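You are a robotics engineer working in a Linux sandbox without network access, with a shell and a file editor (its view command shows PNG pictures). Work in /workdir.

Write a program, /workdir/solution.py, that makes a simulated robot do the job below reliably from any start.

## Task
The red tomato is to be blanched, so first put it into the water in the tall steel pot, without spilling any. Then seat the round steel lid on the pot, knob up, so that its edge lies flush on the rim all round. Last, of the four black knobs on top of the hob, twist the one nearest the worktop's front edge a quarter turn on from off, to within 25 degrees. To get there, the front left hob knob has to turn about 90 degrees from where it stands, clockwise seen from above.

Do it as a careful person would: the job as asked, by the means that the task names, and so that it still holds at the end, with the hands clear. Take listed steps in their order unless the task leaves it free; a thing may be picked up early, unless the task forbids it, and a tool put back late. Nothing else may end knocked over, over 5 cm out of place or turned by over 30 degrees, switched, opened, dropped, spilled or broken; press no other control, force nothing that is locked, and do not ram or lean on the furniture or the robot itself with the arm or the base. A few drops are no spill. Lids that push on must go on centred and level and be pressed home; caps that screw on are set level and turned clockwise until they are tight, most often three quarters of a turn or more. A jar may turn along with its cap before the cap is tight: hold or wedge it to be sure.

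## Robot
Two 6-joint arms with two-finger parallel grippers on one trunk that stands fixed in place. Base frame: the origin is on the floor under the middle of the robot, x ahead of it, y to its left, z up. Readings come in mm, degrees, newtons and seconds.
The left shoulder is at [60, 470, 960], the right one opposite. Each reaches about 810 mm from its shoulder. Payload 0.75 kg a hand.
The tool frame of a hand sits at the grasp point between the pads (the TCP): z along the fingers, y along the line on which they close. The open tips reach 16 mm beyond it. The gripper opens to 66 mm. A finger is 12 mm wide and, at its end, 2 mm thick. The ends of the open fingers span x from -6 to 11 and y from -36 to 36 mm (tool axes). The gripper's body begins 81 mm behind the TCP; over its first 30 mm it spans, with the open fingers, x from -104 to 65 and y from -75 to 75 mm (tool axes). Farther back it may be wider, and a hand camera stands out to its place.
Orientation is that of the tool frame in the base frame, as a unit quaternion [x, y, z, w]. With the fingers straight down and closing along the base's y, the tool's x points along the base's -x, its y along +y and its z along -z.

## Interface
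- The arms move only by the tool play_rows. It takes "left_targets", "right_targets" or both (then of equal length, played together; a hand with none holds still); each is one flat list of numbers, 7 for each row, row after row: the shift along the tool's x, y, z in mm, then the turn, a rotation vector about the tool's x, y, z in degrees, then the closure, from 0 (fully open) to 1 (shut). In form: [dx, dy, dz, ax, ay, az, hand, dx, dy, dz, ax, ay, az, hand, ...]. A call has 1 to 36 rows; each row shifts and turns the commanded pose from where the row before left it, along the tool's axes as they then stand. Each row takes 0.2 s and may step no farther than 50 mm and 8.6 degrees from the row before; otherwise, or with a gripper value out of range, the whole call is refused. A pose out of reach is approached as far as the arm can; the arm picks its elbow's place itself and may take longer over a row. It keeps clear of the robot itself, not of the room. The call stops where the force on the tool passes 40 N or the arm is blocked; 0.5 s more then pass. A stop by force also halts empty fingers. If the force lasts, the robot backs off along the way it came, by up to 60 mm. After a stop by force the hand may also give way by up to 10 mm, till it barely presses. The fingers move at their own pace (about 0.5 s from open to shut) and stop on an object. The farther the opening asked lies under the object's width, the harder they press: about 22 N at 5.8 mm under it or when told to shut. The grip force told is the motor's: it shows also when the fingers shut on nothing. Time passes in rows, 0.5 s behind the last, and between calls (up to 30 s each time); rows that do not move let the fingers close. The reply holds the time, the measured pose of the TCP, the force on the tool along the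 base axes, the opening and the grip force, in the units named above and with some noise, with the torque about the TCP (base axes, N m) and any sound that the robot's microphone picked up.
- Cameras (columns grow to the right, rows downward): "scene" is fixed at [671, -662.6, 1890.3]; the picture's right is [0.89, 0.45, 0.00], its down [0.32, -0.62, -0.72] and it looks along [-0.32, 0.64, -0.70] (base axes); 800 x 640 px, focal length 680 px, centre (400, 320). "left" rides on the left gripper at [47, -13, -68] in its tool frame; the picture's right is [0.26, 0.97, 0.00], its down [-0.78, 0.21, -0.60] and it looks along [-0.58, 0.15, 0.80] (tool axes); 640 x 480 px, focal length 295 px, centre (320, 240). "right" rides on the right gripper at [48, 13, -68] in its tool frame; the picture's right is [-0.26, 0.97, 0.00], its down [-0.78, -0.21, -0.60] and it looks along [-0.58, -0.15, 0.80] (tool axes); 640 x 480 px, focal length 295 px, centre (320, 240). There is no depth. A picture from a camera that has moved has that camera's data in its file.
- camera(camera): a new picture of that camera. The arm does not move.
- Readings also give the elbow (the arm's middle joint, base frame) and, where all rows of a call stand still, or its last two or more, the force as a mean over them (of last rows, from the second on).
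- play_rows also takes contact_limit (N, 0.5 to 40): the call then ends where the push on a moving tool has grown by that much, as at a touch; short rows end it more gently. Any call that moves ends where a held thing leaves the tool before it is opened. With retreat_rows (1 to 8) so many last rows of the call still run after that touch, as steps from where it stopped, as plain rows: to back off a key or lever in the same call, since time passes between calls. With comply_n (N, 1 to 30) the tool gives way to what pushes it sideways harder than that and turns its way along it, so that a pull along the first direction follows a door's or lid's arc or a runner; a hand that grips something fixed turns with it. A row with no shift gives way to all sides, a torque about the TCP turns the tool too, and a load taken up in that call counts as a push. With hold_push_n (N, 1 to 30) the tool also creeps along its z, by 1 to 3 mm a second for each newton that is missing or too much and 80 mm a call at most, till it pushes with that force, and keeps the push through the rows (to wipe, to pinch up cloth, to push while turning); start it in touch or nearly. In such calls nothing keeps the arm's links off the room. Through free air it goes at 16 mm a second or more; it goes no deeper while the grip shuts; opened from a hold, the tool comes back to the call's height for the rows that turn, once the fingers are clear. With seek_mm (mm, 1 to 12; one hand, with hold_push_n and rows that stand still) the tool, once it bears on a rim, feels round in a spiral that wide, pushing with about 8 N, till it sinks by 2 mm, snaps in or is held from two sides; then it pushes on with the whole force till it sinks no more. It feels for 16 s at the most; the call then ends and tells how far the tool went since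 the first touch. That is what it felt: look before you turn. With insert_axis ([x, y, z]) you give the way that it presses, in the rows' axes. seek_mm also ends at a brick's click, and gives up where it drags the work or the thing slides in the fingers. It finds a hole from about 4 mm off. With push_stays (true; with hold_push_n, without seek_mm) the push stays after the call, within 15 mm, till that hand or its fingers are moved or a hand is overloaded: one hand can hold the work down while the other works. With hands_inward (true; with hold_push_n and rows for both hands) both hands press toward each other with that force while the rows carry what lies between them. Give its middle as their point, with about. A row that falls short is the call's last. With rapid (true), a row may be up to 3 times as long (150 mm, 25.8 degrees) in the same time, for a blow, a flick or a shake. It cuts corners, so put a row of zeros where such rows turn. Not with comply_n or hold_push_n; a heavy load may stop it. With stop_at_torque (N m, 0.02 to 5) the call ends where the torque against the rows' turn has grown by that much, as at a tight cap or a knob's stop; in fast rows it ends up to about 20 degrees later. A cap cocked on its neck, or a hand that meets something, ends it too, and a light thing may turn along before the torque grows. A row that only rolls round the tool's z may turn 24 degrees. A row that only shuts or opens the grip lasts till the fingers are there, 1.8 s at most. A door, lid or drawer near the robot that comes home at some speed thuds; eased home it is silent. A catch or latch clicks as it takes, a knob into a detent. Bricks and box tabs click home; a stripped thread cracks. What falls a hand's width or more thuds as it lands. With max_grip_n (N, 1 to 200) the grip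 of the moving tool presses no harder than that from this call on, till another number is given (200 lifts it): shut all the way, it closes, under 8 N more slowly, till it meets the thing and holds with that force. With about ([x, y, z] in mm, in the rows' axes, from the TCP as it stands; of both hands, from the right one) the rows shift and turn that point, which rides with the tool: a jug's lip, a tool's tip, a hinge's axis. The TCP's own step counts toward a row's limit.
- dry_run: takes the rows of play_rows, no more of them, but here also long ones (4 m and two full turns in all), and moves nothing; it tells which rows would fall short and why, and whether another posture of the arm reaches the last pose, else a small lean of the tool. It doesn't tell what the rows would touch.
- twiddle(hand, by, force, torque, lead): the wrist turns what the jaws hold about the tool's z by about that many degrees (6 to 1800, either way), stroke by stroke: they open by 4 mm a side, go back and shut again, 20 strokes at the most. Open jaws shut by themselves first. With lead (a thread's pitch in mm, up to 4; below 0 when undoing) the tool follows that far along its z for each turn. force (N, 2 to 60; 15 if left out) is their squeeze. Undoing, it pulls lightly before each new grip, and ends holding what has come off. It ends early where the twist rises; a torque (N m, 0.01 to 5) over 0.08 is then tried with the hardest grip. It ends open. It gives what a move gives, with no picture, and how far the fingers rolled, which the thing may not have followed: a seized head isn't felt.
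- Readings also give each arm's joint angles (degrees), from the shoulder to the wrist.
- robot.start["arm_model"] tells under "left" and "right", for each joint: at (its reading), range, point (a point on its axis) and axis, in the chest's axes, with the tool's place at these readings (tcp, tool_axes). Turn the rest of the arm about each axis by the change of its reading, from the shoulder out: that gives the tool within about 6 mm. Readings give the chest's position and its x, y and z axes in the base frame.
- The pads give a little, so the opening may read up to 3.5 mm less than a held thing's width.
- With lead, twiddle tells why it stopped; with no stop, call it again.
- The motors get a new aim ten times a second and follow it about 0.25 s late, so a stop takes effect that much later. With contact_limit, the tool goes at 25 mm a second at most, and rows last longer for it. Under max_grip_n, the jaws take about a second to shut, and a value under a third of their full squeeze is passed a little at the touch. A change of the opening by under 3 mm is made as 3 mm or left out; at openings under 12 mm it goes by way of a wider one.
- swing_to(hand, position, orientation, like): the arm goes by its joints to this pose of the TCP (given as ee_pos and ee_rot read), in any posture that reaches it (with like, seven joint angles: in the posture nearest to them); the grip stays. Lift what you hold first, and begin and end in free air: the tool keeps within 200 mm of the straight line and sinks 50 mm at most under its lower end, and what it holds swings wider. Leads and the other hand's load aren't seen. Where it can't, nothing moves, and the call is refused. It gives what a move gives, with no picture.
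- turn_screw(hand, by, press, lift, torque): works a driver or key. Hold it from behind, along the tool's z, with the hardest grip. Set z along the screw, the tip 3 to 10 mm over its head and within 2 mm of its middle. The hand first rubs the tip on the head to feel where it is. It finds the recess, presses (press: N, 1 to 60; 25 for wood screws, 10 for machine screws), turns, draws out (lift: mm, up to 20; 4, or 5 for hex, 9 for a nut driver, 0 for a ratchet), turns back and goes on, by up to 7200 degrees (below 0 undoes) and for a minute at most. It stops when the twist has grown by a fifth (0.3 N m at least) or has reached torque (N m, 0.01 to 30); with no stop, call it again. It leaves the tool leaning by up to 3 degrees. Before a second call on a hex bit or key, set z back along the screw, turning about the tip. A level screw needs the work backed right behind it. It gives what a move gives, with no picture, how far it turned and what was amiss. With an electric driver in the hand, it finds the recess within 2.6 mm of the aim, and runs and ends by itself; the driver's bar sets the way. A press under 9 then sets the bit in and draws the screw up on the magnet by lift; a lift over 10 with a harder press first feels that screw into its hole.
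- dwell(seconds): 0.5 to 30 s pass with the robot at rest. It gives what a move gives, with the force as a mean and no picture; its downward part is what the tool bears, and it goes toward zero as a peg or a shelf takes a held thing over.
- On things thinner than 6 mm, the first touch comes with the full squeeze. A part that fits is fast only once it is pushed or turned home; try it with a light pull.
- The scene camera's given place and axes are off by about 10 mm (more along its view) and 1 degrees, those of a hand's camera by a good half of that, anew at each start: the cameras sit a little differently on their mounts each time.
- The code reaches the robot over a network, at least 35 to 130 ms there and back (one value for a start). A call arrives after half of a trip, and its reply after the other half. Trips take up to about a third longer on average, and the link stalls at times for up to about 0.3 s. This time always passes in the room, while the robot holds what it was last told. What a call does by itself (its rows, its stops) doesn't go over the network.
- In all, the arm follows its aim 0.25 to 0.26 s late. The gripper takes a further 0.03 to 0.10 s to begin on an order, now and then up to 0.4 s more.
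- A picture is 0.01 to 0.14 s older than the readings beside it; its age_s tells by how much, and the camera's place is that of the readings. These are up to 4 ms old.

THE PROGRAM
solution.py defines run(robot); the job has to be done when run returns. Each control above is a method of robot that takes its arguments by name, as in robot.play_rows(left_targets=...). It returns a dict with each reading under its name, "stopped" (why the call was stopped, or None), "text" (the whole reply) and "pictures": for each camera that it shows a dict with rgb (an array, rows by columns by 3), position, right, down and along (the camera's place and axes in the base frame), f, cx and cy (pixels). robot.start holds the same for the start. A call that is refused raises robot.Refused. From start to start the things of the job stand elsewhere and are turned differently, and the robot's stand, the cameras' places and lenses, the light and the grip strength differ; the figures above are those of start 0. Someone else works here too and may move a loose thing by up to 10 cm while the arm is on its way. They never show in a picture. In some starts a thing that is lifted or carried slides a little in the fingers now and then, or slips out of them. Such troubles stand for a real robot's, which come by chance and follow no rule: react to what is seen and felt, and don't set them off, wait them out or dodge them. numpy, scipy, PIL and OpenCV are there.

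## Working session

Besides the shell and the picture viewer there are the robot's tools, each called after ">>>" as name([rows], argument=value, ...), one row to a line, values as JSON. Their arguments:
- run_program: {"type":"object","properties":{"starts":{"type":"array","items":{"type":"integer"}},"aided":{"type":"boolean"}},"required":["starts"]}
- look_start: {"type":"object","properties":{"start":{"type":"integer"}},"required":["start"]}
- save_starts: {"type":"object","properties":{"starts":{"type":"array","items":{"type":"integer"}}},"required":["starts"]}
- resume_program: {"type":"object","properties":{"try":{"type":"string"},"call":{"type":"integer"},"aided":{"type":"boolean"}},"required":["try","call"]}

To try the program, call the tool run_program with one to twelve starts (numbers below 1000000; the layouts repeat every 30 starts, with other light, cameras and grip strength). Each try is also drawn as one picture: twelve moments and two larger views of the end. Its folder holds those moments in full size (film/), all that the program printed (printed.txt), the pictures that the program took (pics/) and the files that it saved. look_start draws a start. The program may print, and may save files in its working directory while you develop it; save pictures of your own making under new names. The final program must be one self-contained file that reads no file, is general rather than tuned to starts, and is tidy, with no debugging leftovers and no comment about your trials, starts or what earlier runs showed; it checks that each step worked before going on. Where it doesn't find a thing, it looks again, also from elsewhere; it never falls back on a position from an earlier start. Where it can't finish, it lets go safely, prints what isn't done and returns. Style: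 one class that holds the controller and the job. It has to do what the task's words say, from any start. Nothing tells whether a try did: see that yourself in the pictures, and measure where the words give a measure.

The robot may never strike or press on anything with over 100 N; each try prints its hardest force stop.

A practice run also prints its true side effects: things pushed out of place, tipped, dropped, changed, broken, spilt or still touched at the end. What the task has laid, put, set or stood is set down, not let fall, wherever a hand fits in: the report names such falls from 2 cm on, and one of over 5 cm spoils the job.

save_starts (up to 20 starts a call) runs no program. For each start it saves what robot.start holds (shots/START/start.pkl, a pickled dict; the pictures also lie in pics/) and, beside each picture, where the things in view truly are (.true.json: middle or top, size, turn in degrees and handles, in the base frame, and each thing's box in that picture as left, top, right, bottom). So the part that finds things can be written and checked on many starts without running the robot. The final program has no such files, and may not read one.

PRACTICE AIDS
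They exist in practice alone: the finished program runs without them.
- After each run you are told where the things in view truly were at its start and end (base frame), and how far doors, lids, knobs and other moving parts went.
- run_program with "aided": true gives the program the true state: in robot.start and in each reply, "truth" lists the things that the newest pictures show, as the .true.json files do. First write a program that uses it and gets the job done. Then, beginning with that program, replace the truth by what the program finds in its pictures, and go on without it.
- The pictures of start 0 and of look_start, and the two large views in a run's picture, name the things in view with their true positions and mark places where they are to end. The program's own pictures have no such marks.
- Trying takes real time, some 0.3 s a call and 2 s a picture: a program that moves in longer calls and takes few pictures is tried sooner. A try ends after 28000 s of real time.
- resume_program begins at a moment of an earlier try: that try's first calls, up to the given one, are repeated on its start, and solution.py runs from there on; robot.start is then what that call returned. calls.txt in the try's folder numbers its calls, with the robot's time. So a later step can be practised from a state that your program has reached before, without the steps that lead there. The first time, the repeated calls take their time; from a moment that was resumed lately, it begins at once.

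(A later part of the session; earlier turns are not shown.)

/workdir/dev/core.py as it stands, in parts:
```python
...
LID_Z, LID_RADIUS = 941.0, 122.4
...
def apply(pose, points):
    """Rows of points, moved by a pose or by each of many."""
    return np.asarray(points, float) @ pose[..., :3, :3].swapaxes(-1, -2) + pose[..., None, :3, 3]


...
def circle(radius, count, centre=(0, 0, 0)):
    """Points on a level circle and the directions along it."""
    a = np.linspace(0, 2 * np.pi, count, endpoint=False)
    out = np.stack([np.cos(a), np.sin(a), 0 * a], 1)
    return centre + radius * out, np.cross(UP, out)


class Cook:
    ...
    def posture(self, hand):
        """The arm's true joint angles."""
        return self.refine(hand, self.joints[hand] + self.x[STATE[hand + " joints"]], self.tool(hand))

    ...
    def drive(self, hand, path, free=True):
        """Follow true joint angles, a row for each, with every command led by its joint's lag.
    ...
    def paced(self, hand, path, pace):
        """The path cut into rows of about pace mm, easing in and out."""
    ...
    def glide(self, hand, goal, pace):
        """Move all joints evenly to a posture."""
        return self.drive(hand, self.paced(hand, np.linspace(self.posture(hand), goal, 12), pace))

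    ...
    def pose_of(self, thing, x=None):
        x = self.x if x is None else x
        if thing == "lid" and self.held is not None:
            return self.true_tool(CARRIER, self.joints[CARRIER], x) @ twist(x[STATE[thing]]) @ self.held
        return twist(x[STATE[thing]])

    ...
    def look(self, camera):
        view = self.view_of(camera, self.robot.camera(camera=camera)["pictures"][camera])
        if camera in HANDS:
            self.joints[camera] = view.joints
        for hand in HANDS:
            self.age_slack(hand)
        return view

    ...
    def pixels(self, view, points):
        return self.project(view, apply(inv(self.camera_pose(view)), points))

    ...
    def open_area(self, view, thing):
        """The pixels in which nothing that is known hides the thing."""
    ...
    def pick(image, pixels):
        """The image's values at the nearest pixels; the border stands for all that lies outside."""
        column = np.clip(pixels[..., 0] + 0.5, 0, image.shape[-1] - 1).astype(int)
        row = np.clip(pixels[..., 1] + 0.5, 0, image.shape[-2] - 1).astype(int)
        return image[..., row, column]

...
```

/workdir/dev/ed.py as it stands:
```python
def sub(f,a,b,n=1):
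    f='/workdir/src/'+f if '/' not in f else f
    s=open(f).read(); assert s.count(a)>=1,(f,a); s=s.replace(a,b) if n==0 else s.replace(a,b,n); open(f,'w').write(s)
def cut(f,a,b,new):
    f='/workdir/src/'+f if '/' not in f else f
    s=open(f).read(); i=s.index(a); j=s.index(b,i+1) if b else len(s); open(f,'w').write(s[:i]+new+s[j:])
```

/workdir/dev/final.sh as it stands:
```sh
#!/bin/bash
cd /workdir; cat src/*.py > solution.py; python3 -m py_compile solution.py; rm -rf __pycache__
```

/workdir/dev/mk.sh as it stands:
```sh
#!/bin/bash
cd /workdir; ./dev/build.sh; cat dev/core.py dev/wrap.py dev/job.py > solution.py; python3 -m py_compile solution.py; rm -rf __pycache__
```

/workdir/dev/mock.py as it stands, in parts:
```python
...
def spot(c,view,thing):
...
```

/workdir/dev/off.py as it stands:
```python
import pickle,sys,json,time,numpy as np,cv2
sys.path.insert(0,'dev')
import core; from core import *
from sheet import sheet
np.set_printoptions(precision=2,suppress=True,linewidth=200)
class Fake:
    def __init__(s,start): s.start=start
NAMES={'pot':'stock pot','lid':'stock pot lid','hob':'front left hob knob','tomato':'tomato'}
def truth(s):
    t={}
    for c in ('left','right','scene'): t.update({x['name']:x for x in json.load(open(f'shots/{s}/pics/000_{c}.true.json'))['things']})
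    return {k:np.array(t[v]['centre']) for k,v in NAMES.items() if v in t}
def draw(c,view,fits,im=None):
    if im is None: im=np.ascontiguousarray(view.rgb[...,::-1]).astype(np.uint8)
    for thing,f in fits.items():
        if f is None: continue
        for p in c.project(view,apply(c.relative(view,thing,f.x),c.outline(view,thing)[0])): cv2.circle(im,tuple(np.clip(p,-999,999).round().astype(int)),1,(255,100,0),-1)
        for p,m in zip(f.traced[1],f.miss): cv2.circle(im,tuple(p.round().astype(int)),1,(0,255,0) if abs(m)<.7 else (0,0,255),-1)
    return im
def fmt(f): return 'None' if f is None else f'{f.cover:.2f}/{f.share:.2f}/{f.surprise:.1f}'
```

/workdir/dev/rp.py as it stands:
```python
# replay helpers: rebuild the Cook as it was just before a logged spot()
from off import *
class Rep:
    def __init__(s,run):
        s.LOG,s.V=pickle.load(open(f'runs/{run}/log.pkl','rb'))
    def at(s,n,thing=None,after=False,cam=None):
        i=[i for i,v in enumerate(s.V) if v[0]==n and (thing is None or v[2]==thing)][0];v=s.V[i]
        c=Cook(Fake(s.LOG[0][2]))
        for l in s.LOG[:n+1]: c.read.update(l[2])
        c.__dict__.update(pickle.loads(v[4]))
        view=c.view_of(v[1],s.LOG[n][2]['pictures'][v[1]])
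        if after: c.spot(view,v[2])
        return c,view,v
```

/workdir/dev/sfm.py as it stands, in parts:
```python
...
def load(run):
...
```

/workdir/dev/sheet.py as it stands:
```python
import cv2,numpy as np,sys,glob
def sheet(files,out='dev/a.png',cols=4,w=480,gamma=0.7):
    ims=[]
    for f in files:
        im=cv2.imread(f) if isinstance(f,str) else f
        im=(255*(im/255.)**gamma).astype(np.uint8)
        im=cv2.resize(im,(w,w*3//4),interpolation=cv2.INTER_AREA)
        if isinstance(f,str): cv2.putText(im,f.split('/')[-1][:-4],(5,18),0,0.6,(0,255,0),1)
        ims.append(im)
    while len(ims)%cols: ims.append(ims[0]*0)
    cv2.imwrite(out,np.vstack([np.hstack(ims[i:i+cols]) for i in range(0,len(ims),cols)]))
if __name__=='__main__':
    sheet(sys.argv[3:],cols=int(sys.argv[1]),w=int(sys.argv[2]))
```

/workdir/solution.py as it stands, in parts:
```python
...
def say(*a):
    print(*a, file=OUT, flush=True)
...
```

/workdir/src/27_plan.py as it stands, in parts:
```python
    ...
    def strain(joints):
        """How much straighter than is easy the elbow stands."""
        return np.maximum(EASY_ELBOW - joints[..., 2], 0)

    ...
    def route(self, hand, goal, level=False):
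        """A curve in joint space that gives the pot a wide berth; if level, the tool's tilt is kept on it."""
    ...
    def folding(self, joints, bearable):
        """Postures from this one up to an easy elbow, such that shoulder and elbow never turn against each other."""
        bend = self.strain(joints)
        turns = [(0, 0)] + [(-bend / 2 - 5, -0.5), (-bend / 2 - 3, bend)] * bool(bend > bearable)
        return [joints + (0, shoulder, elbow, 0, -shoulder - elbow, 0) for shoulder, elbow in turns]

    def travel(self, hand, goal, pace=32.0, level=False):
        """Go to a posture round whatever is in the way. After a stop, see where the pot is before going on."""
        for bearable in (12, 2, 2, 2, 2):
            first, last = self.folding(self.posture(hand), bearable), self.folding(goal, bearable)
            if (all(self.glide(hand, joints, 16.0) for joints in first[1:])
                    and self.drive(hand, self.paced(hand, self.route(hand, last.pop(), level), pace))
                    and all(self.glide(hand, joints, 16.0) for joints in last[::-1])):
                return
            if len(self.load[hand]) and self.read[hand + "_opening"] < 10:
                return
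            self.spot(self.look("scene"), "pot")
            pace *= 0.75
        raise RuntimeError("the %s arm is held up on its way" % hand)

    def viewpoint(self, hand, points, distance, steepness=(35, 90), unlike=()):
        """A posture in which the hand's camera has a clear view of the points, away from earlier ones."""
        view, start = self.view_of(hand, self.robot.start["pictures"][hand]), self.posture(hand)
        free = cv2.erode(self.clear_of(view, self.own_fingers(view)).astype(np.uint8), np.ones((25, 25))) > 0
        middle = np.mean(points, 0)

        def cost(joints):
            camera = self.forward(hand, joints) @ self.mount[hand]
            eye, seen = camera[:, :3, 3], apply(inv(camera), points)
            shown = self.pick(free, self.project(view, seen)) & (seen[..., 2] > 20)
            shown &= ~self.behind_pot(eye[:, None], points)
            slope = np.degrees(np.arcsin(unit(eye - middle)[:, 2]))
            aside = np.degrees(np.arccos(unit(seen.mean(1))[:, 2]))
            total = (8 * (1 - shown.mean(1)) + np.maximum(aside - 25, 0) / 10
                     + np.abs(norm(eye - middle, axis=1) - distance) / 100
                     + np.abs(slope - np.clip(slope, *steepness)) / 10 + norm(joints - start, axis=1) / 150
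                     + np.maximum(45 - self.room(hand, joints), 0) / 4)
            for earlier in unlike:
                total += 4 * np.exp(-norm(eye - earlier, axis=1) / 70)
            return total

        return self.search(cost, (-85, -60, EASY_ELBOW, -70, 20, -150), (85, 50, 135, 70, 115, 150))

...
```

```bash
cd /workdir && for r in 021_start118:51 021_start38:43 021_start59:43 021_start88:42 021_start68:42 019_start72:38; do n=${r#*:}; grep -A4 -B1 "^  $n see left lid" runs/${r%:*}/out.txt | cut -c1-125 | sed -n 1,5p; echo; done; python3 - <<'EOF'
import sys,pickle,numpy as np,cv2
sys.path.insert(0,'dev');sys.dont_write_bytecode=True
from rp import *
from sheet import sheet
ims=[]
for r,n in (('021_start118',51),('021_start38',43),('021_start59',43),('019_start72',38)):
    c,view,v=Rep(r).at(n,'lid')
    im=np.ascontiguousarray(view.rgb[...,::-1].astype(np.uint8));free=c.open_area(view,'lid')
    px=c.pixels(view,apply(c.pose_of('lid'),circle(LID_RADIUS,120)[0]))
    for p,f in zip(px,c.pick(free,px)): cv2.circle(im,tuple(int(a) for a in p),2,(0,255,0) if f else (0,0,255),-1)
    ims.append(im)
sheet(ims,cols=2,w=560)
EOF
```

```text
50 t106 left rows 1 to [ 567.  475. 1005.] tilt 62 miss [ 1.2 -1.4  0.7] F [14.  1. -4.] w 65.9 
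  51 see left lid NO None 0.14/0.31/4.5
  52 see scene lid ok 0.34/1.00/0.1 moved [0. 0. 0.] err [ -6.    6.9 -18.7] tilt [-0. -0.]
53 t110 left rows 6 to [607. 476. 984.] tilt 62 miss [-1.4 -1.8 -1.5] F [-16.  -1.   2.] w 65.9 
54 t111 left rows 1 to [607. 476. 984.] tilt 62 miss [-0.  -0.9 -0.4] F [-14.   2.   2.] w 65.9 

42 t94 left rows 1 to [ 530.  480. 1005.] tilt 62 miss [ 0.3  0.9 -0.3] F [0. 2. 6.] w 65.8 
  43 see left lid NO None None
  44 see scene lid ok 0.46/0.95/0.4 moved [-0.1  0.  -0. ] err [  0.1   0.8 -19.4] tilt [-0.  0.]
45 t97 left rows 6 to [570. 481. 984.] tilt 62 miss [-0.3  0.2  0.3] F [-13.   1.   2.] w 65.8 
46 grip left 1.0 38.2 33.1

42 t91 left rows 1 to [ 528.  484. 1005.] tilt 62 miss [ 0.5  1.4 -1.8] F [ 9. -0. -7.] w 65.9 
  43 see left lid NO None None
  44 see scene lid ok 0.58/0.75/0.3 moved [ 0.   0.1 -0. ] err [ -2.    5.  -19.2] tilt [-0. -0.]
45 t95 left rows 6 to [568. 485. 984.] tilt 62 miss [-0.5  1.   0.4] F [-12.  -0.   2.] w 65.9 
46 grip left 1.0 38.1 32.5

41 t92 left rows 15 to [ 567.  478. 1005.] tilt 62 miss [-0.4 -0.4  0.7] F [2. 2. 8.] w 65.8 
  42 see left lid NO None 0.13/0.32/4.5
  43 see scene lid ok 0.68/0.87/0.4 moved [ 0.2  0.  -0. ] err [ -6.    9.2 -18.9] tilt [-0. -0.]
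44 t96 left rows 6 to [607. 478. 984.] tilt 62 miss [-1.7  0.6 -1.2] F [-16.  -1.   1.] w 65.8 
45 grip left 1.0 38.2 32.6

41 t95 left rows 14 to [ 531.  479. 1005.] tilt 62 miss [ 0.4  0.6 -1.3] F [1. 1. 7.] w 65.6 
  42 see left lid NO None None
  43 see scene lid ok 0.62/0.83/0.2 moved [-0.  0. -0.] err [  0.3  -0.3 -19.3] tilt [-0. -0.]
44 t98 left rows 6 to [570. 480. 984.] tilt 62 miss [1.9 0.1 1.9] F [-12.  -1.   2.] w 65.6 
45 t99 left rows 1 to [570. 480. 984.] tilt 62 miss [-0.5  0.1 -1.8] F [14. -1. -4.] w 65.6 

37 t70 left rows 9 to [ 483.  515. 1014.] tilt 48 miss [ 1.7 -0.7 -0.3] F [ 0. -2.  7.] w 66.0 
  38 see left lid NO 0.12/0.48/1.0 0.17/0.62/1.0
  39 see scene lid ok 0.40/1.00/0.4 moved [ 0.1 -0.1  0. ] err [ -1.5  -4.9 -18.9] tilt [-0. -0.]
40 t73 left rows 6 to [517. 518. 984.] tilt 48 miss [-1.7  0.7 -1.5] F [-12.  -0.   1.] w 66.0 
41 grip left 1.0 37.8 30.5
```

View /workdir/dev/a.png

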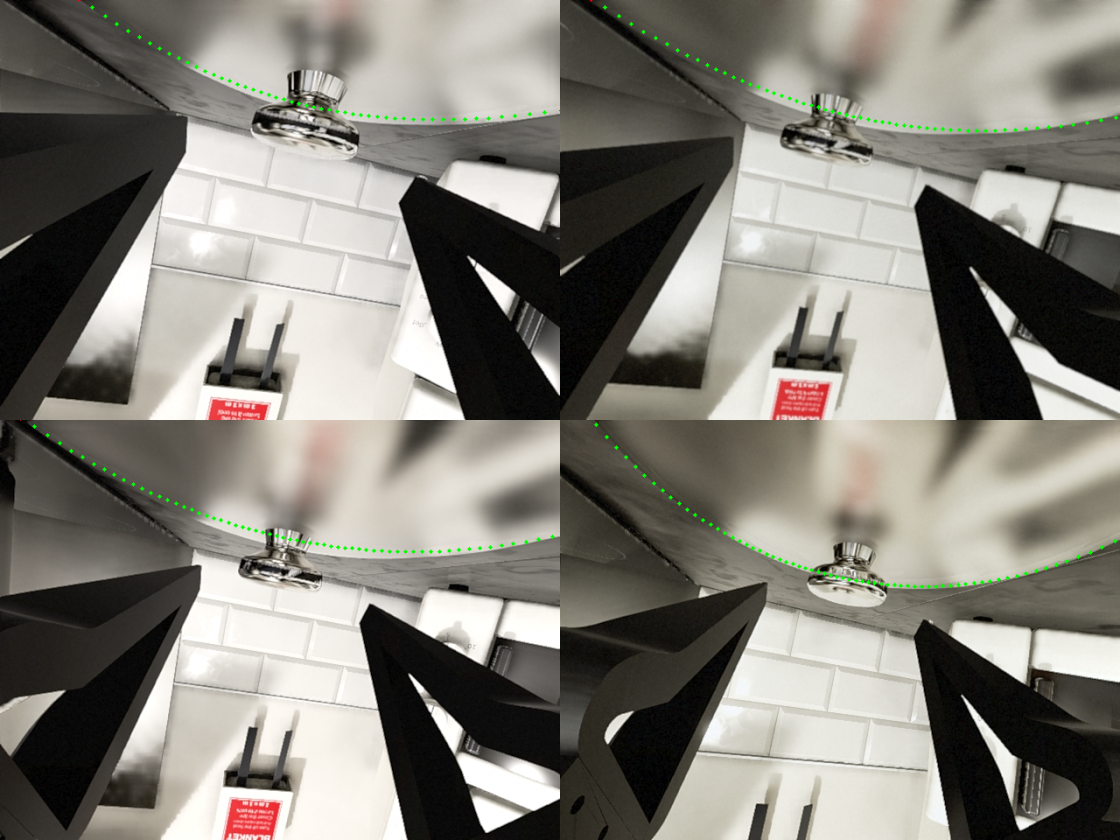

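```bash
cd /workdir && python3 - <<'EOF'
import sys; sys.path.insert(0,'dev'); sys.dont_write_bytecode=True
from ed import *
cut('27_plan.py','    def travel(','    def viewpoint(','''    def travel(self, hand, goal, pace=32.0, level=False):
        """Go to a posture round whatever is in the way. After a stop, see where the pot is before going on.

        Stops with a nearly straight elbow count for less, as friction alone can cause them.
        """
        bearable, patience = 12.0, 4.0
        while patience > 0:
            first, last = self.folding(self.posture(hand), bearable), self.folding(goal, bearable)
            if (all(self.glide(hand, joints, 16.0) for joints in first[1:])
                    and self.drive(hand, self.paced(hand, self.route(hand, last.pop(), level), pace))
                    and all(any(self.glide(hand, joints, 16.0) for _ in range(3)) for joints in last[::-1])):
                return
            if len(self.load[hand]) and self.read[hand + "_opening"] < 10:
                return
            self.spot(self.look("scene"), "pot")
            patience -= 0.4 if self.strain(self.joints[hand]) > 10 else 1.0
            bearable, pace = 2.0, max(0.75 * pace, 12.0)
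        raise RuntimeError("the %s arm is held up on its way" % hand)

''')
EOF
./dev/mk.sh; export OMP_NUM_THREADS=1 OPENBLAS_NUM_THREADS=1; printf '28 stiff\n8 stiff sliplid\n4 latetomato\n29 stiff latelid\n' | xargs -P 2 -L 1 timeout 500 python3 dev/mock.py
```

```text
EVENT sliplid ['8', 'stiff', 'sliplid'] t150 tom [  7.  -4. 965.] lid [-0.4  0.   4. ] ang90 stops 1 calls 61 {'left': np.float64(66.0), 'right': np.float64(49.5)} mock5930
['28', 'stiff'] t152 tom [ 10.  -3. 965.] lid [-0.3  0.2  4. ] ang90 stops 3 calls 60 {'left': np.float64(66.0), 'right': np.float64(49.5)} mock5931
EVENT latetomato ['4', 'latetomato'] t109 tom [-25. -38. 965.] lid [-0.4  0.3  4. ] ang90 stops 1 calls 45 {'left': np.float64(66.0), 'right': np.float64(49.5)} mock5933
EVENT latelid ['29', 'stiff', 'latelid'] t150 tom [  5.  -2. 965.] lid [-0.5  0.3  4. ] ang90 stops 1 calls 61 {'left': np.float64(66.0), 'right': np.float64(49.5)} mock5935
```

>>> run_program(starts=[148,178,208,238,268,298,328,358,98,158], aided=true)

```text
start 148: the program ran to its end; ended at 188 s after 90 calls; force stops 1, the hardest at 40 N; side effects: none; picture: runs/022_start148/film.png
truly, at the start (base frame, mm): tomato middle [494.0, -89.0, 955.0], turned -91.0 degrees; stock pot middle [620.0, 133.0, 1032.0], turned 9.0 degrees; stock pot lid middle [613.0, 469.0, 960.0], turned 86.0 degrees; front left hob knob middle [575.0, -268.0, 945.0], turned to 0.0 degrees (shut 0.0, open 165.0); dial middle [700.0, -450.0, 978.0], turned to 0.0 degrees (shut 0.0, open 355.0); back left hob knob middle [637.0, -268.0, 945.0], turned to 0.0 degrees (shut 0.0, open 165.0)
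truly, at the end (base frame, mm): stock pot middle [620.0, 133.0, 1032.0], turned 9.0 degrees; stock pot lid middle [620.0, 134.0, 1150.0], turned 55.0 degrees; front left hob knob middle [575.0, -268.0, 945.0], turned to 89.9 degrees (shut 0.0, open 165.0)
truly, parts that move: front left hob knob turns from 0 (shut) to 165 (open) degrees: 0 at the start, 0 to 89.9 on the way, 89.9 at the end; dial turns from 0 (shut) to 355 (open) degrees: 0 at the start, 0 to 0 on the way, 0 at the end; back left hob knob turns from 0 (shut) to 165 (open) degrees: 0 at the start, 0 to 0 on the way, 0 at the end; lower microwave power dial turns from 0 (shut) to 180 (open) degrees: 180 at the start, 180 to 180 on the way, 180 at the end; lower microwave timer dial turns from 0 (shut) to 300 (open) degrees: 0 at the start, 0 to 0 on the way, 0 at the end; upper microwave timer dial turns from 0 (shut) to 300 (open) degrees: 0 at the start, 0 to 0 on the way, 0 at the end; upper microwave power dial turns from 0 (shut) to 180 (open) degrees: 180 at the start, 180 to 180 on the way, 180 at the end; lower microwave door turns from 0 (shut) to 100 (open) degrees: 0 at the start, 0 to 0 on the way, 0 at the end

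start 178: the program ran to its end; ended at 188 s after 93 calls; force stops 1, the hardest at 40 N; side effects: none; picture: runs/022_start178/film.png
truly, at the start (base frame, mm): tomato middle [494.0, -89.0, 955.0], turned -91.0 degrees; stock pot middle [620.0, 133.0, 1032.0], turned 9.0 degrees; stock pot lid middle [613.0, 469.0, 960.0], turned 86.0 degrees; front left hob knob middle [575.0, -268.0, 945.0], turned to 0.0 degrees (shut 0.0, open 165.0); dial middle [700.0, -450.0, 978.0], turned to 0.0 degrees (shut 0.0, open 355.0); back left hob knob middle [637.0, -268.0, 945.0], turned to 0.0 degrees (shut 0.0, open 165.0)
truly, at the end (base frame, mm): stock pot middle [620.0, 133.0, 1032.0], turned 9.0 degrees; stock pot lid middle [619.0, 134.0, 1151.0], turned 54.0 degrees; front left hob knob middle [575.0, -268.0, 945.0], turned to 90.9 degrees (shut 0.0, open 165.0)
truly, parts that move: front left hob knob turns from 0 (shut) to 165 (open) degrees: 0 at the start, 0 to 90.9 on the way, 90.9 at the end; dial turns from 0 (shut) to 355 (open) degrees: 0 at the start, 0 to 0 on the way, 0 at the end; back left hob knob turns from 0 (shut) to 165 (open) degrees: 0 at the start, 0 to 0 on the way, 0 at the end; lower microwave timer dial turns from 0 (shut) to 300 (open) degrees: 0 at the start, 0 to 0 on the way, 0 at the end; lower microwave power dial turns from 0 (shut) to 180 (open) degrees: 180 at the start, 180 to 180 on the way, 180 at the end; upper microwave power dial turns from 0 (shut) to 180 (open) degrees: 180 at the start, 180 to 180 on the way, 180 at the end; oven function dial turns from 0 (shut) to 180 (open) degrees: 0 at the start, 0 to 0 on the way, 0 at the end; oven temperature dial turns from 0 (shut) to 240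 (open) degrees: 0 at the start, 0 to 0 on the way, 0 at the end

start 208: the program ran to its end; ended at 193 s after 99 calls; force stops 2, the hardest at 40 N; side effects: none; picture: runs/022_start208/film.png
truly, at the start (base frame, mm): tomato middle [494.0, -89.0, 955.0], turned -91.0 degrees; stock pot middle [620.0, 133.0, 1032.0], turned 9.0 degrees; stock pot lid middle [613.0, 469.0, 960.0], turned 86.0 degrees; front left hob knob middle [575.0, -268.0, 945.0], turned to 0.0 degrees (shut 0.0, open 165.0); dial middle [700.0, -450.0, 978.0], turned to 0.0 degrees (shut 0.0, open 355.0); back left hob knob middle [637.0, -268.0, 945.0], turned to 0.0 degrees (shut 0.0, open 165.0)
truly, at the end (base frame, mm): stock pot middle [620.0, 133.0, 1032.0], turned 9.0 degrees; stock pot lid middle [620.0, 133.0, 1150.0], turned 54.0 degrees; front left hob knob middle [575.0, -268.0, 945.0], turned to 90.5 degrees (shut 0.0, open 165.0)
truly, parts that move: front left hob knob turns from 0 (shut) to 165 (open) degrees: 0 at the start, 0 to 90.5 on the way, 90.5 at the end; dial turns from 0 (shut) to 355 (open) degrees: 0 at the start, 0 to 0 on the way, 0 at the end; back left hob knob turns from 0 (shut) to 165 (open) degrees: 0 at the start, 0 to 0 on the way, 0 at the end; lower microwave timer dial turns from 0 (shut) to 300 (open) degrees: 0 at the start, 0 to 0 on the way, 0 at the end; upper microwave timer dial turns from 0 (shut) to 300 (open) degrees: 0 at the start, 0 to 0 on the way, 0 at the end; lower microwave power dial turns from 0 (shut) to 180 (open) degrees: 180 at the start, 180 to 180 on the way, 180 at the end; upper microwave power dial turns from 0 (shut) to 180 (open) degrees: 180 at the start, 180 to 180 on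 the way, 180 at the end; oven function dial turns from 0 (shut) to 180 (open) degrees: 0 at the start, 0 to 0 on the way, 0 at the end

start 238: the program ran to its end; ended at 195 s after 99 calls; force stops 6, the hardest at 40 N; side effects: none; picture: runs/022_start238/film.png
truly, at the start (base frame, mm): tomato middle [494.0, -89.0, 955.0], turned -91.0 degrees; stock pot middle [620.0, 133.0, 1032.0], turned 9.0 degrees; stock pot lid middle [613.0, 469.0, 960.0], turned 86.0 degrees; front left hob knob middle [575.0, -268.0, 945.0], turned to 0.0 degrees (shut 0.0, open 165.0); dial middle [700.0, -450.0, 978.0], turned to 0.0 degrees (shut 0.0, open 355.0); back left hob knob middle [637.0, -268.0, 945.0], turned to 0.0 degrees (shut 0.0, open 165.0)
truly, at the end (base frame, mm): stock pot middle [620.0, 133.0, 1032.0], turned 9.0 degrees; stock pot lid middle [621.0, 133.0, 1150.0], turned 56.0 degrees; front left hob knob middle [575.0, -268.0, 945.0], turned to 89.5 degrees (shut 0.0, open 165.0)
truly, parts that move: front left hob knob turns from 0 (shut) to 165 (open) degrees: 0 at the start, 0 to 89.5 on the way, 89.5 at the end; dial turns from 0 (shut) to 355 (open) degrees: 0 at the start, 0 to 0 on the way, 0 at the end; back left hob knob turns from 0 (shut) to 165 (open) degrees: 0 at the start, 0 to 0 on the way, 0 at the end; lower microwave power dial turns from 0 (shut) to 180 (open) degrees: 180 at the start, 180 to 180 on the way, 180 at the end; lower microwave timer dial turns from 0 (shut) to 300 (open) degrees: 0 at the start, 0 to 0 on the way, 0 at the end; upper microwave timer dial turns from 0 (shut) to 300 (open) degrees: 0 at the start, 0 to 0 on the way, 0 at the end; upper microwave power dial turns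 from 0 (shut) to 180 (open) degrees: 180 at the start, 180 to 180 on the way, 180 at the end; back right hob knob turns from 0 (shut) to 165 (open) degrees: 0 at the start, 0 to 0 on the way, 0 at the end

start 268: the program ran to its end; ended at 192 s after 103 calls; force stops 2, the hardest at 40 N; side effects: none; picture: runs/022_start268/film.png
truly, at the start (base frame, mm): tomato middle [494.0, -89.0, 955.0], turned -91.0 degrees; stock pot middle [620.0, 133.0, 1032.0], turned 9.0 degrees; stock pot lid middle [613.0, 469.0, 960.0], turned 86.0 degrees; front left hob knob middle [575.0, -268.0, 945.0], turned to 0.0 degrees (shut 0.0, open 165.0); dial middle [700.0, -450.0, 978.0], turned to 0.0 degrees (shut 0.0, open 355.0); back left hob knob middle [637.0, -268.0, 945.0], turned to 0.0 degrees (shut 0.0, open 165.0)
truly, at the end (base frame, mm): stock pot middle [620.0, 133.0, 1032.0], turned 9.0 degrees; stock pot lid middle [619.0, 134.0, 1150.0], turned 54.0 degrees; front left hob knob middle [575.0, -268.0, 945.0], turned to 91.1 degrees (shut 0.0, open 165.0)
truly, parts that move: front left hob knob turns from 0 (shut) to 165 (open) degrees: 0 at the start, 0 to 91.1 on the way, 91.1 at the end; dial turns from 0 (shut) to 355 (open) degrees: 0 at the start, 0 to 0 on the way, 0 at the end; back left hob knob turns from 0 (shut) to 165 (open) degrees: 0 at the start, 0 to 0 on the way, 0 at the end; upper microwave timer dial turns from 0 (shut) to 300 (open) degrees: 0 at the start, 0 to 0 on the way, 0 at the end; lower microwave power dial turns from 0 (shut) to 180 (open) degrees: 180 at the start, 180 to 180 on the way, 180 at the end; lower microwave timer dial turns from 0 (shut) to 300 (open) degrees: 0 at the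 start, 0 to 0 on the way, 0 at the end; upper microwave power dial turns from 0 (shut) to 180 (open) degrees: 180 at the start, 180 to 180 on the way, 180 at the end; back right hob knob turns from 0 (shut) to 165 (open) degrees: 0 at the start, 0 to 0 on the way, 0 at the end

start 298: the program ran to its end; ended at 174 s after 87 calls; force stops 0; side effects: none; picture: runs/022_start298/film.png
truly, at the start (base frame, mm): tomato middle [494.0, -89.0, 955.0], turned -91.0 degrees; stock pot middle [620.0, 133.0, 1032.0], turned 9.0 degrees; stock pot lid middle [613.0, 469.0, 960.0], turned 86.0 degrees; front left hob knob middle [575.0, -268.0, 945.0], turned to 0.0 degrees (shut 0.0, open 165.0); dial middle [700.0, -450.0, 978.0], turned to 0.0 degrees (shut 0.0, open 355.0); back left hob knob middle [637.0, -268.0, 945.0], turned to 0.0 degrees (shut 0.0, open 165.0)
truly, at the end (base frame, mm): stock pot middle [620.0, 133.0, 1032.0], turned 9.0 degrees; stock pot lid middle [619.0, 133.0, 1150.0], turned 55.0 degrees; front left hob knob middle [575.0, -268.0, 945.0], turned to 89.4 degrees (shut 0.0, open 165.0)
truly, parts that move: front left hob knob turns from 0 (shut) to 165 (open) degrees: 0 at the start, 0 to 89.4 on the way, 89.4 at the end; dial turns from 0 (shut) to 355 (open) degrees: 0 at the start, 0 to 0 on the way, 0 at the end; back left hob knob turns from 0 (shut) to 165 (open) degrees: 0 at the start, 0 to 0 on the way, 0 at the end; upper microwave timer dial turns from 0 (shut) to 300 (open) degrees: 0 at the start, 0 to 0 on the way, 0 at the end; lower microwave power dial turns from 0 (shut) to 180 (open) degrees: 180 at the start, 180 to 180 on the way, 180 at the end; upper microwave power dial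 turns from 0 (shut) to 180 (open) degrees: 180 at the start, 180 to 180 on the way, 180 at the end; lower microwave timer dial turns from 0 (shut) to 300 (open) degrees: 0 at the start, 0 to 0 on the way, 0 at the end; oven temperature dial turns from 0 (shut) to 240 (open) degrees: 0 at the start, 0 to 0 on the way, 0 at the end

start 328: the program ran to its end; ended at 185 s after 93 calls; force stops 2, the hardest at 40 N; side effects: none; picture: runs/022_start328/film.png
truly, at the start (base frame, mm): tomato middle [494.0, -89.0, 955.0], turned -91.0 degrees; stock pot middle [620.0, 133.0, 1032.0], turned 9.0 degrees; stock pot lid middle [613.0, 469.0, 960.0], turned 86.0 degrees; front left hob knob middle [575.0, -268.0, 945.0], turned to 0.0 degrees (shut 0.0, open 165.0); dial middle [700.0, -450.0, 978.0], turned to 0.0 degrees (shut 0.0, open 355.0); back left hob knob middle [637.0, -268.0, 945.0], turned to 0.0 degrees (shut 0.0, open 165.0)
truly, at the end (base frame, mm): stock pot middle [620.0, 133.0, 1032.0], turned 9.0 degrees; stock pot lid middle [620.0, 134.0, 1150.0], turned 54.0 degrees; front left hob knob middle [575.0, -268.0, 945.0], turned to 91.0 degrees (shut 0.0, open 165.0)
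truly, parts that move: front left hob knob turns from 0 (shut) to 165 (open) degrees: 0 at the start, 0 to 91 on the way, 91 at the end; dial turns from 0 (shut) to 355 (open) degrees: 0 at the start, 0 to 0 on the way, 0 at the end; back left hob knob turns from 0 (shut) to 165 (open) degrees: 0 at the start, 0 to 0 on the way, 0 at the end; upper microwave timer dial turns from 0 (shut) to 300 (open) degrees: 0 at the start, 0 to 0 on the way, 0 at the end; lower microwave power dial turns from 0 (shut) to 180 (open) degrees: 180 at the start, 180 to 180 on the way, 180 at the end; upper microwave power dial turns from 0 (shut) to 180 (open) degrees: 180 at the start, 180 to 180 on the way, 180 at the end; lower microwave timer dial turns from 0 (shut) to 300 (open) degrees: 0 at the start, 0 to 0 on the way, 0 at the end; oven function dial turns from 0 (shut) to 180 (open) degrees: 0 at the start, 0 to 0 on the way, 0 at the end

start 358: the program ran to its end; ended at 182 s after 96 calls; force stops 3, the hardest at 40 N; side effects: none; picture: runs/022_start358/film.png
truly, at the start (base frame, mm): tomato middle [494.0, -89.0, 955.0], turned -91.0 degrees; stock pot middle [620.0, 133.0, 1032.0], turned 9.0 degrees; stock pot lid middle [613.0, 469.0, 960.0], turned 86.0 degrees; front left hob knob middle [575.0, -268.0, 945.0], turned to 0.0 degrees (shut 0.0, open 165.0); dial middle [700.0, -450.0, 978.0], turned to 0.0 degrees (shut 0.0, open 355.0); back left hob knob middle [637.0, -268.0, 945.0], turned to 0.0 degrees (shut 0.0, open 165.0)
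truly, at the end (base frame, mm): stock pot middle [620.0, 133.0, 1032.0], turned 9.0 degrees; stock pot lid middle [620.0, 134.0, 1150.0], turned 54.0 degrees; front left hob knob middle [575.0, -268.0, 945.0], turned to 90.7 degrees (shut 0.0, open 165.0)
truly, parts that move: front left hob knob turns from 0 (shut) to 165 (open) degrees: 0 at the start, 0 to 90.7 on the way, 90.7 at the end; dial turns from 0 (shut) to 355 (open) degrees: 0 at the start, 0 to 0 on the way, 0 at the end; back left hob knob turns from 0 (shut) to 165 (open) degrees: 0 at the start, 0 to 0 on the way, 0 at the end; upper microwave timer dial turns from 0 (shut) to 300 (open) degrees: 0 at the start, 0 to 0 on the way, 0 at the end; lower microwave power dial turns from 0 (shut) to 180 (open) degrees: 180 at the start, 180 to 180 on the way, 180 at the end; lower microwave timer dial turns from 0 (shut) to 300 (open) degrees: 0 at the start, 0 to 0 on the way, 0 at the end; upper microwave power dial turns from 0 (shut) to 180 (open) degrees: 180 at the start, 180 to 180 on the way, 180 at the end; oven temperature dial turns from 0 (shut) to 240 (open) degrees: 0 at the start, 0 to 0 on the way, 0 at the end

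start 98: the program ran to its end; ended at 180 s after 91 calls; force stops 0; side effects: none; picture: runs/022_start98/film.png
truly, at the start (base frame, mm): tomato middle [494.0, -39.0, 955.0], turned -91.0 degrees; stock pot middle [623.0, 137.0, 1032.0], turned 169.0 degrees; stock pot lid middle [570.0, 480.0, 960.0], turned -90.0 degrees; front left hob knob middle [575.0, -218.0, 945.0], turned to 0.0 degrees (shut 0.0, open 165.0); dial middle [700.0, -400.0, 978.0], turned to 0.0 degrees (shut 0.0, open 355.0)
truly, at the end (base frame, mm): stock pot middle [623.0, 137.0, 1032.0], turned 169.0 degrees; stock pot lid middle [621.0, 137.0, 1150.0], turned -122.0 degrees; front left hob knob middle [575.0, -218.0, 945.0], turned to 90.1 degrees (shut 0.0, open 165.0)
truly, parts that move: front left hob knob turns from 0 (shut) to 165 (open) degrees: 0 at the start, 0 to 90.1 on the way, 90.1 at the end; dial turns from 0 (shut) to 355 (open) degrees: 0 at the start, 0 to 0 on the way, 0 at the end; lower microwave power dial turns from 0 (shut) to 180 (open) degrees: 180 at the start, 180 to 180 on the way, 180 at the end; back left hob knob turns from 0 (shut) to 165 (open) degrees: 0 at the start, 0 to 0 on the way, 0 at the end; lower microwave timer dial turns from 0 (shut) to 300 (open) degrees: 0 at the start, 0 to 0 on the way, 0 at the end; back right hob knob turns from 0 (shut) to 165 (open) degrees: 0 at the start, 0 to 0 on the way, 0 at the end; front right hob knob turns from 0 (shut) to 165 (open) degrees: 0 at the start, 0 to 0 on the way, 0 at the end; oven temperature dial turns from 0 (shut) to 240 (open) degrees: 0 at the start, 0 to 0 on the way, 0 at the end

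start 158: the program ran to its end; ended at 195 s after 95 calls; force stops 0; side effects: none; picture: runs/022_start158/film.png
truly, at the start (base frame, mm): tomato middle [494.0, -39.0, 955.0], turned -91.0 degrees; stock pot middle [623.0, 137.0, 1032.0], turned 169.0 degrees; stock pot lid middle [570.0, 480.0, 960.0], turned -90.0 degrees; front left hob knob middle [575.0, -218.0, 945.0], turned to 0.0 degrees (shut 0.0, open 165.0); dial middle [700.0, -400.0, 978.0], turned to 0.0 degrees (shut 0.0, open 355.0)
truly, at the end (base frame, mm): stock pot middle [623.0, 137.0, 1032.0], turned 169.0 degrees; stock pot lid middle [622.0, 137.0, 1150.0], turned -123.0 degrees; front left hob knob middle [575.0, -218.0, 945.0], turned to 90.2 degrees (shut 0.0, open 165.0)
truly, parts that move: front left hob knob turns from 0 (shut) to 165 (open) degrees: 0 at the start, 0 to 90.2 on the way, 90.2 at the end; dial turns from 0 (shut) to 355 (open) degrees: 0 at the start, 0 to 0 on the way, 0 at the end; lower microwave power dial turns from 0 (shut) to 180 (open) degrees: 180 at the start, 180 to 180 on the way, 180 at the end; back left hob knob turns from 0 (shut) to 165 (open) degrees: 0 at the start, 0 to 0 on the way, 0 at the end; oven function dial turns from 0 (shut) to 180 (open) degrees: 0 at the start, 0 to 0 on the way, 0 at the end; back right hob knob turns from 0 (shut) to 165 (open) degrees: 0 at the start, 0 to 0 on the way, 0 at the end; front right hob knob turns from 0 (shut) to 165 (open) degrees: 0 at the start, 0 to 0 on the way, 0 at the end; oven temperature dial turns from 0 (shut) to 240 (open) degrees: 0 at the start, 0 to 0 on the way, 0 at the end
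```

```bash
cd /workdir; python3 dev/sm.py 022 | grep -v STOPPED | cut -c1-135
```

```text
022_start148: tom1 lid1 knob1 F38 el27 w55.8/37.8/30.2 rel z991.[-0.7 -3.7 3.2] ang87.0 T tilt [-0.2 -0.1] rel [-0.1 0.7 4.3] [1120, 11
    27 t64 left rows 13 to [ 682.  126. 1172.] tilt 69 miss [-19.9  -3.5 -82.6] F [15. -8.  8.] w 65.9 FAILED
022_start158: tom1 lid2 knob1 F34 el31 w54.4/38.1/30.3 rel z995.[ 0.9 -0.5 -0.4] ang87.0 T tilt [-0.2 -0. ] rel [-0.6 0.4 3.6] [1120, 1
     43 see scene lid ok None 0.47/0.71/1.2 moved [57. 14.3 0.1] err [ -1. 0.2 -19.1] tilt [-0. -0.]
    == take_lid -> False
022_start178: tom1 lid1 knob1 F37 el29 w56.2/38.0/30.2 rel z991.[-0.1 0.3 -2.3] ang87.0 T tilt [-0.2 -0.3] rel [-0.8 0.7 4.7] [1120, 11
    27 t61 left rows 13 to [ 629.  133. 1183.] tilt 57 miss [  -0.    -2.2 -101.7] F [-28.  18. -13.] w 66.0 FAILED
022_start208: tom1 lid1 knob1 F37 el29 w56.4/38.2/30.2 rel z994.[-2.7 -1.5 -4.3] ang87.0 T tilt [-0.3 0. ] rel [-0.4 0.2 4. ] [1120, 11
     14 see left hob ok 0.50/1.00/2.0 moved [ -4.4 -11. 0. ] err [ -4.8 -0.4 936. ]
     16 see left tomato ok moved [-25.6 -9.2 0. ] err [ -7.5 1.4 956. ]
    32 t68 left rows 14 to [ 651.   88. 1185.] tilt 69 miss [2.4 2.6 6.5] F [ 19. -13.  12.] w 65.5 FAILED
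    33 t70 left rows 3 to [ 651.   88. 1185.] tilt 69 miss [-3.4  4.8 21.1] F [12. -6.  8.] w 65.5 FAILED
022_start238: tom1 lid1 knob1 F39 el32 w56.9/37.6/30.8 rel z991.[0.9 1.5 2.1] ang84.0 T tilt [-0.1 -0.2] rel [ 0.7 -0.1 3.8] [1120, 118
    27 t62 left rows 13 to [ 664.  113. 1172.] tilt 67 miss [ -8.1   0.4 -46.4] F [-14.   8.  -7.] w 66.0 FAILED
    28 t64 left rows 5 to [ 664.  113. 1172.] tilt 67 miss [-6.6  1.2 30.9] F [-27.  15. -16.] w 66.0 FAILED
    31 t68 left rows 12 to [ 581.  160. 1308.] tilt 69 miss [  77.6  -45.3 -117.9] F [-29.  16. -14.] w 66.0 FAILED
    33 t69 left rows 12 to [ 580.  163. 1309.] tilt 69 miss [  73.8  -44.2 -110.4] F [-27.  17. -15.] w 66.0 FAILED
    35 t71 left rows 11 to [ 578.  164. 1311.] tilt 69 miss [  70.   -42.2 -100.1] F [-14.   7.  -5.] w 66.0 FAILED
    71 t136 left rows 5 to [ 623.  138. 1174.] tilt 60 miss [-2.5  1.9 13.8] F [-21.  13. -17.] w 36.6 FAILED
022_start268: tom1 lid1 knob1 F38 el31 w56.2/37.8/30.4 rel z991.[-0.6 0.9 5.8] ang87.0 T tilt [-0.2 -0.1] rel [-1.4 0.1 4.5] [1120, 118
    28 t62 left rows 13 to [ 672.  125. 1178.] tilt 67 miss [ -51.4    8.1 -172.5] F [-14.   9.  -3.] w 66.0 FAILED
    29 t65 left rows 13 to [ 672.  125. 1178.] tilt 67 miss [-4.   3.3 15.6] F [-25.  15. -16.] w 66.0 FAILED
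    54 t110 left rows 7 to [ 608.  477. 1055.] tilt 62 miss [  1.4   1.8 -23.3] F [  1.   3. -14.] w 37.8 FAILED
022_start298: tom1 lid1 knob1 F38 el32 w56.6/37.6/30.0 rel z992.[-0.6 -1. -0.6] ang87.0 T tilt [-0.3 -0.1] rel [-0.6 -0.8 4.4] [1120, 1
022_start328: tom1 lid1 knob1 F39 el34 w56.7/37.8/31.1 rel z994.[-1.3 -0.4 2.8] ang87.0 T tilt [-0.1 -0.1] rel [-0.2 -0.1 4.5] [1120, 1
     16 see left tomato ok moved [-6.8 4.7 0. ] err [-11.6 3.1 956. ]
    27 t59 left rows 13 to [ 634.  120. 1176.] tilt 59 miss [ -11.4    6.9 -161. ] F [-7.  4.  0.] w 66.1 FAILED
    59 t122 left rows 6 to [ 620.  138. 1174.] tilt 60 miss [-2.   1.5  3.1] F [-11.   6.  -9.] w 36.8 FAILED
022_start358: tom1 lid1 knob1 F38 el33 w56.7/38.2/30.4 rel z993.[0.9 0.2 0.7] ang87.0 T tilt [-0.2 -0.2] rel [-0.2 0.9 3.9] [1120, 1180
    28 t60 left rows 13 to [ 622.  100. 1177.] tilt 59 miss [   2.3   22.5 -130.7] F [-30.  19. -12.] w 66.0 FAILED
    29 t63 left rows 10 to [ 622.  100. 1177.] tilt 59 miss [  1.    9.3 -23.8] F [-29.  19. -16.] w 66.0 FAILED
    30 t64 left rows 4 to [ 622.  100. 1177.] tilt 59 miss [-2.1 10.3 -7.1] F [-27.  17. -18.] w 66.0 FAILED
022_start98: tom1 lid1 knob1 F33 el29 w54.3/38.5/29.9 rel z994.[-2.3 0.9 -0.8] ang87.0 T tilt [-0.4 0.1] rel [-1.2 0. 3.9] [1120, 1180]
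```

```bash
cd /workdir && ./dev/final.sh && awk 'length>120{print FILENAME": "FNR": "length}' solution.py; grep -c "say(\|pickle\|truth\|open(" solution.py; grep -n "^class \|^def " solution.py; cp solution.py dev/solution_final.py; python3 -c "
print([30*k+l for k,l in zip((137,2210,905,31007,488,7741,1502,260,12345,3333,871,20011),(3,5,6,7,9,10,12,13,14,15,17,18))])
print([30*k+l for k,l in zip((411,5120,1905,25007,688,9741,2502,360,15345,4333,971,30011),(20,22,23,24,26,27,28,8,0,4,19,29))])"
```

```text
0
75:def rigid(shift=(0, 0, 0), turn=(0, 0, 0)):
82:def twist(six):
86:def hinge(axis, angle):
96:def apply(pose, points):
101:def step_between(start, end):
107:def bearing(v):
111:def unit(v):
115:def circle(radius, count, centre=(0, 0, 0)):
122:class Cook:
1338:def run(robot):
[4113, 66305, 27156, 930217, 14649, 232240, 45072, 7813, 370364, 100005, 26147, 600348]
[12350, 153622, 57173, 750234, 20666, 292257, 75088, 10808, 460350, 129994, 29149, 900359]
```

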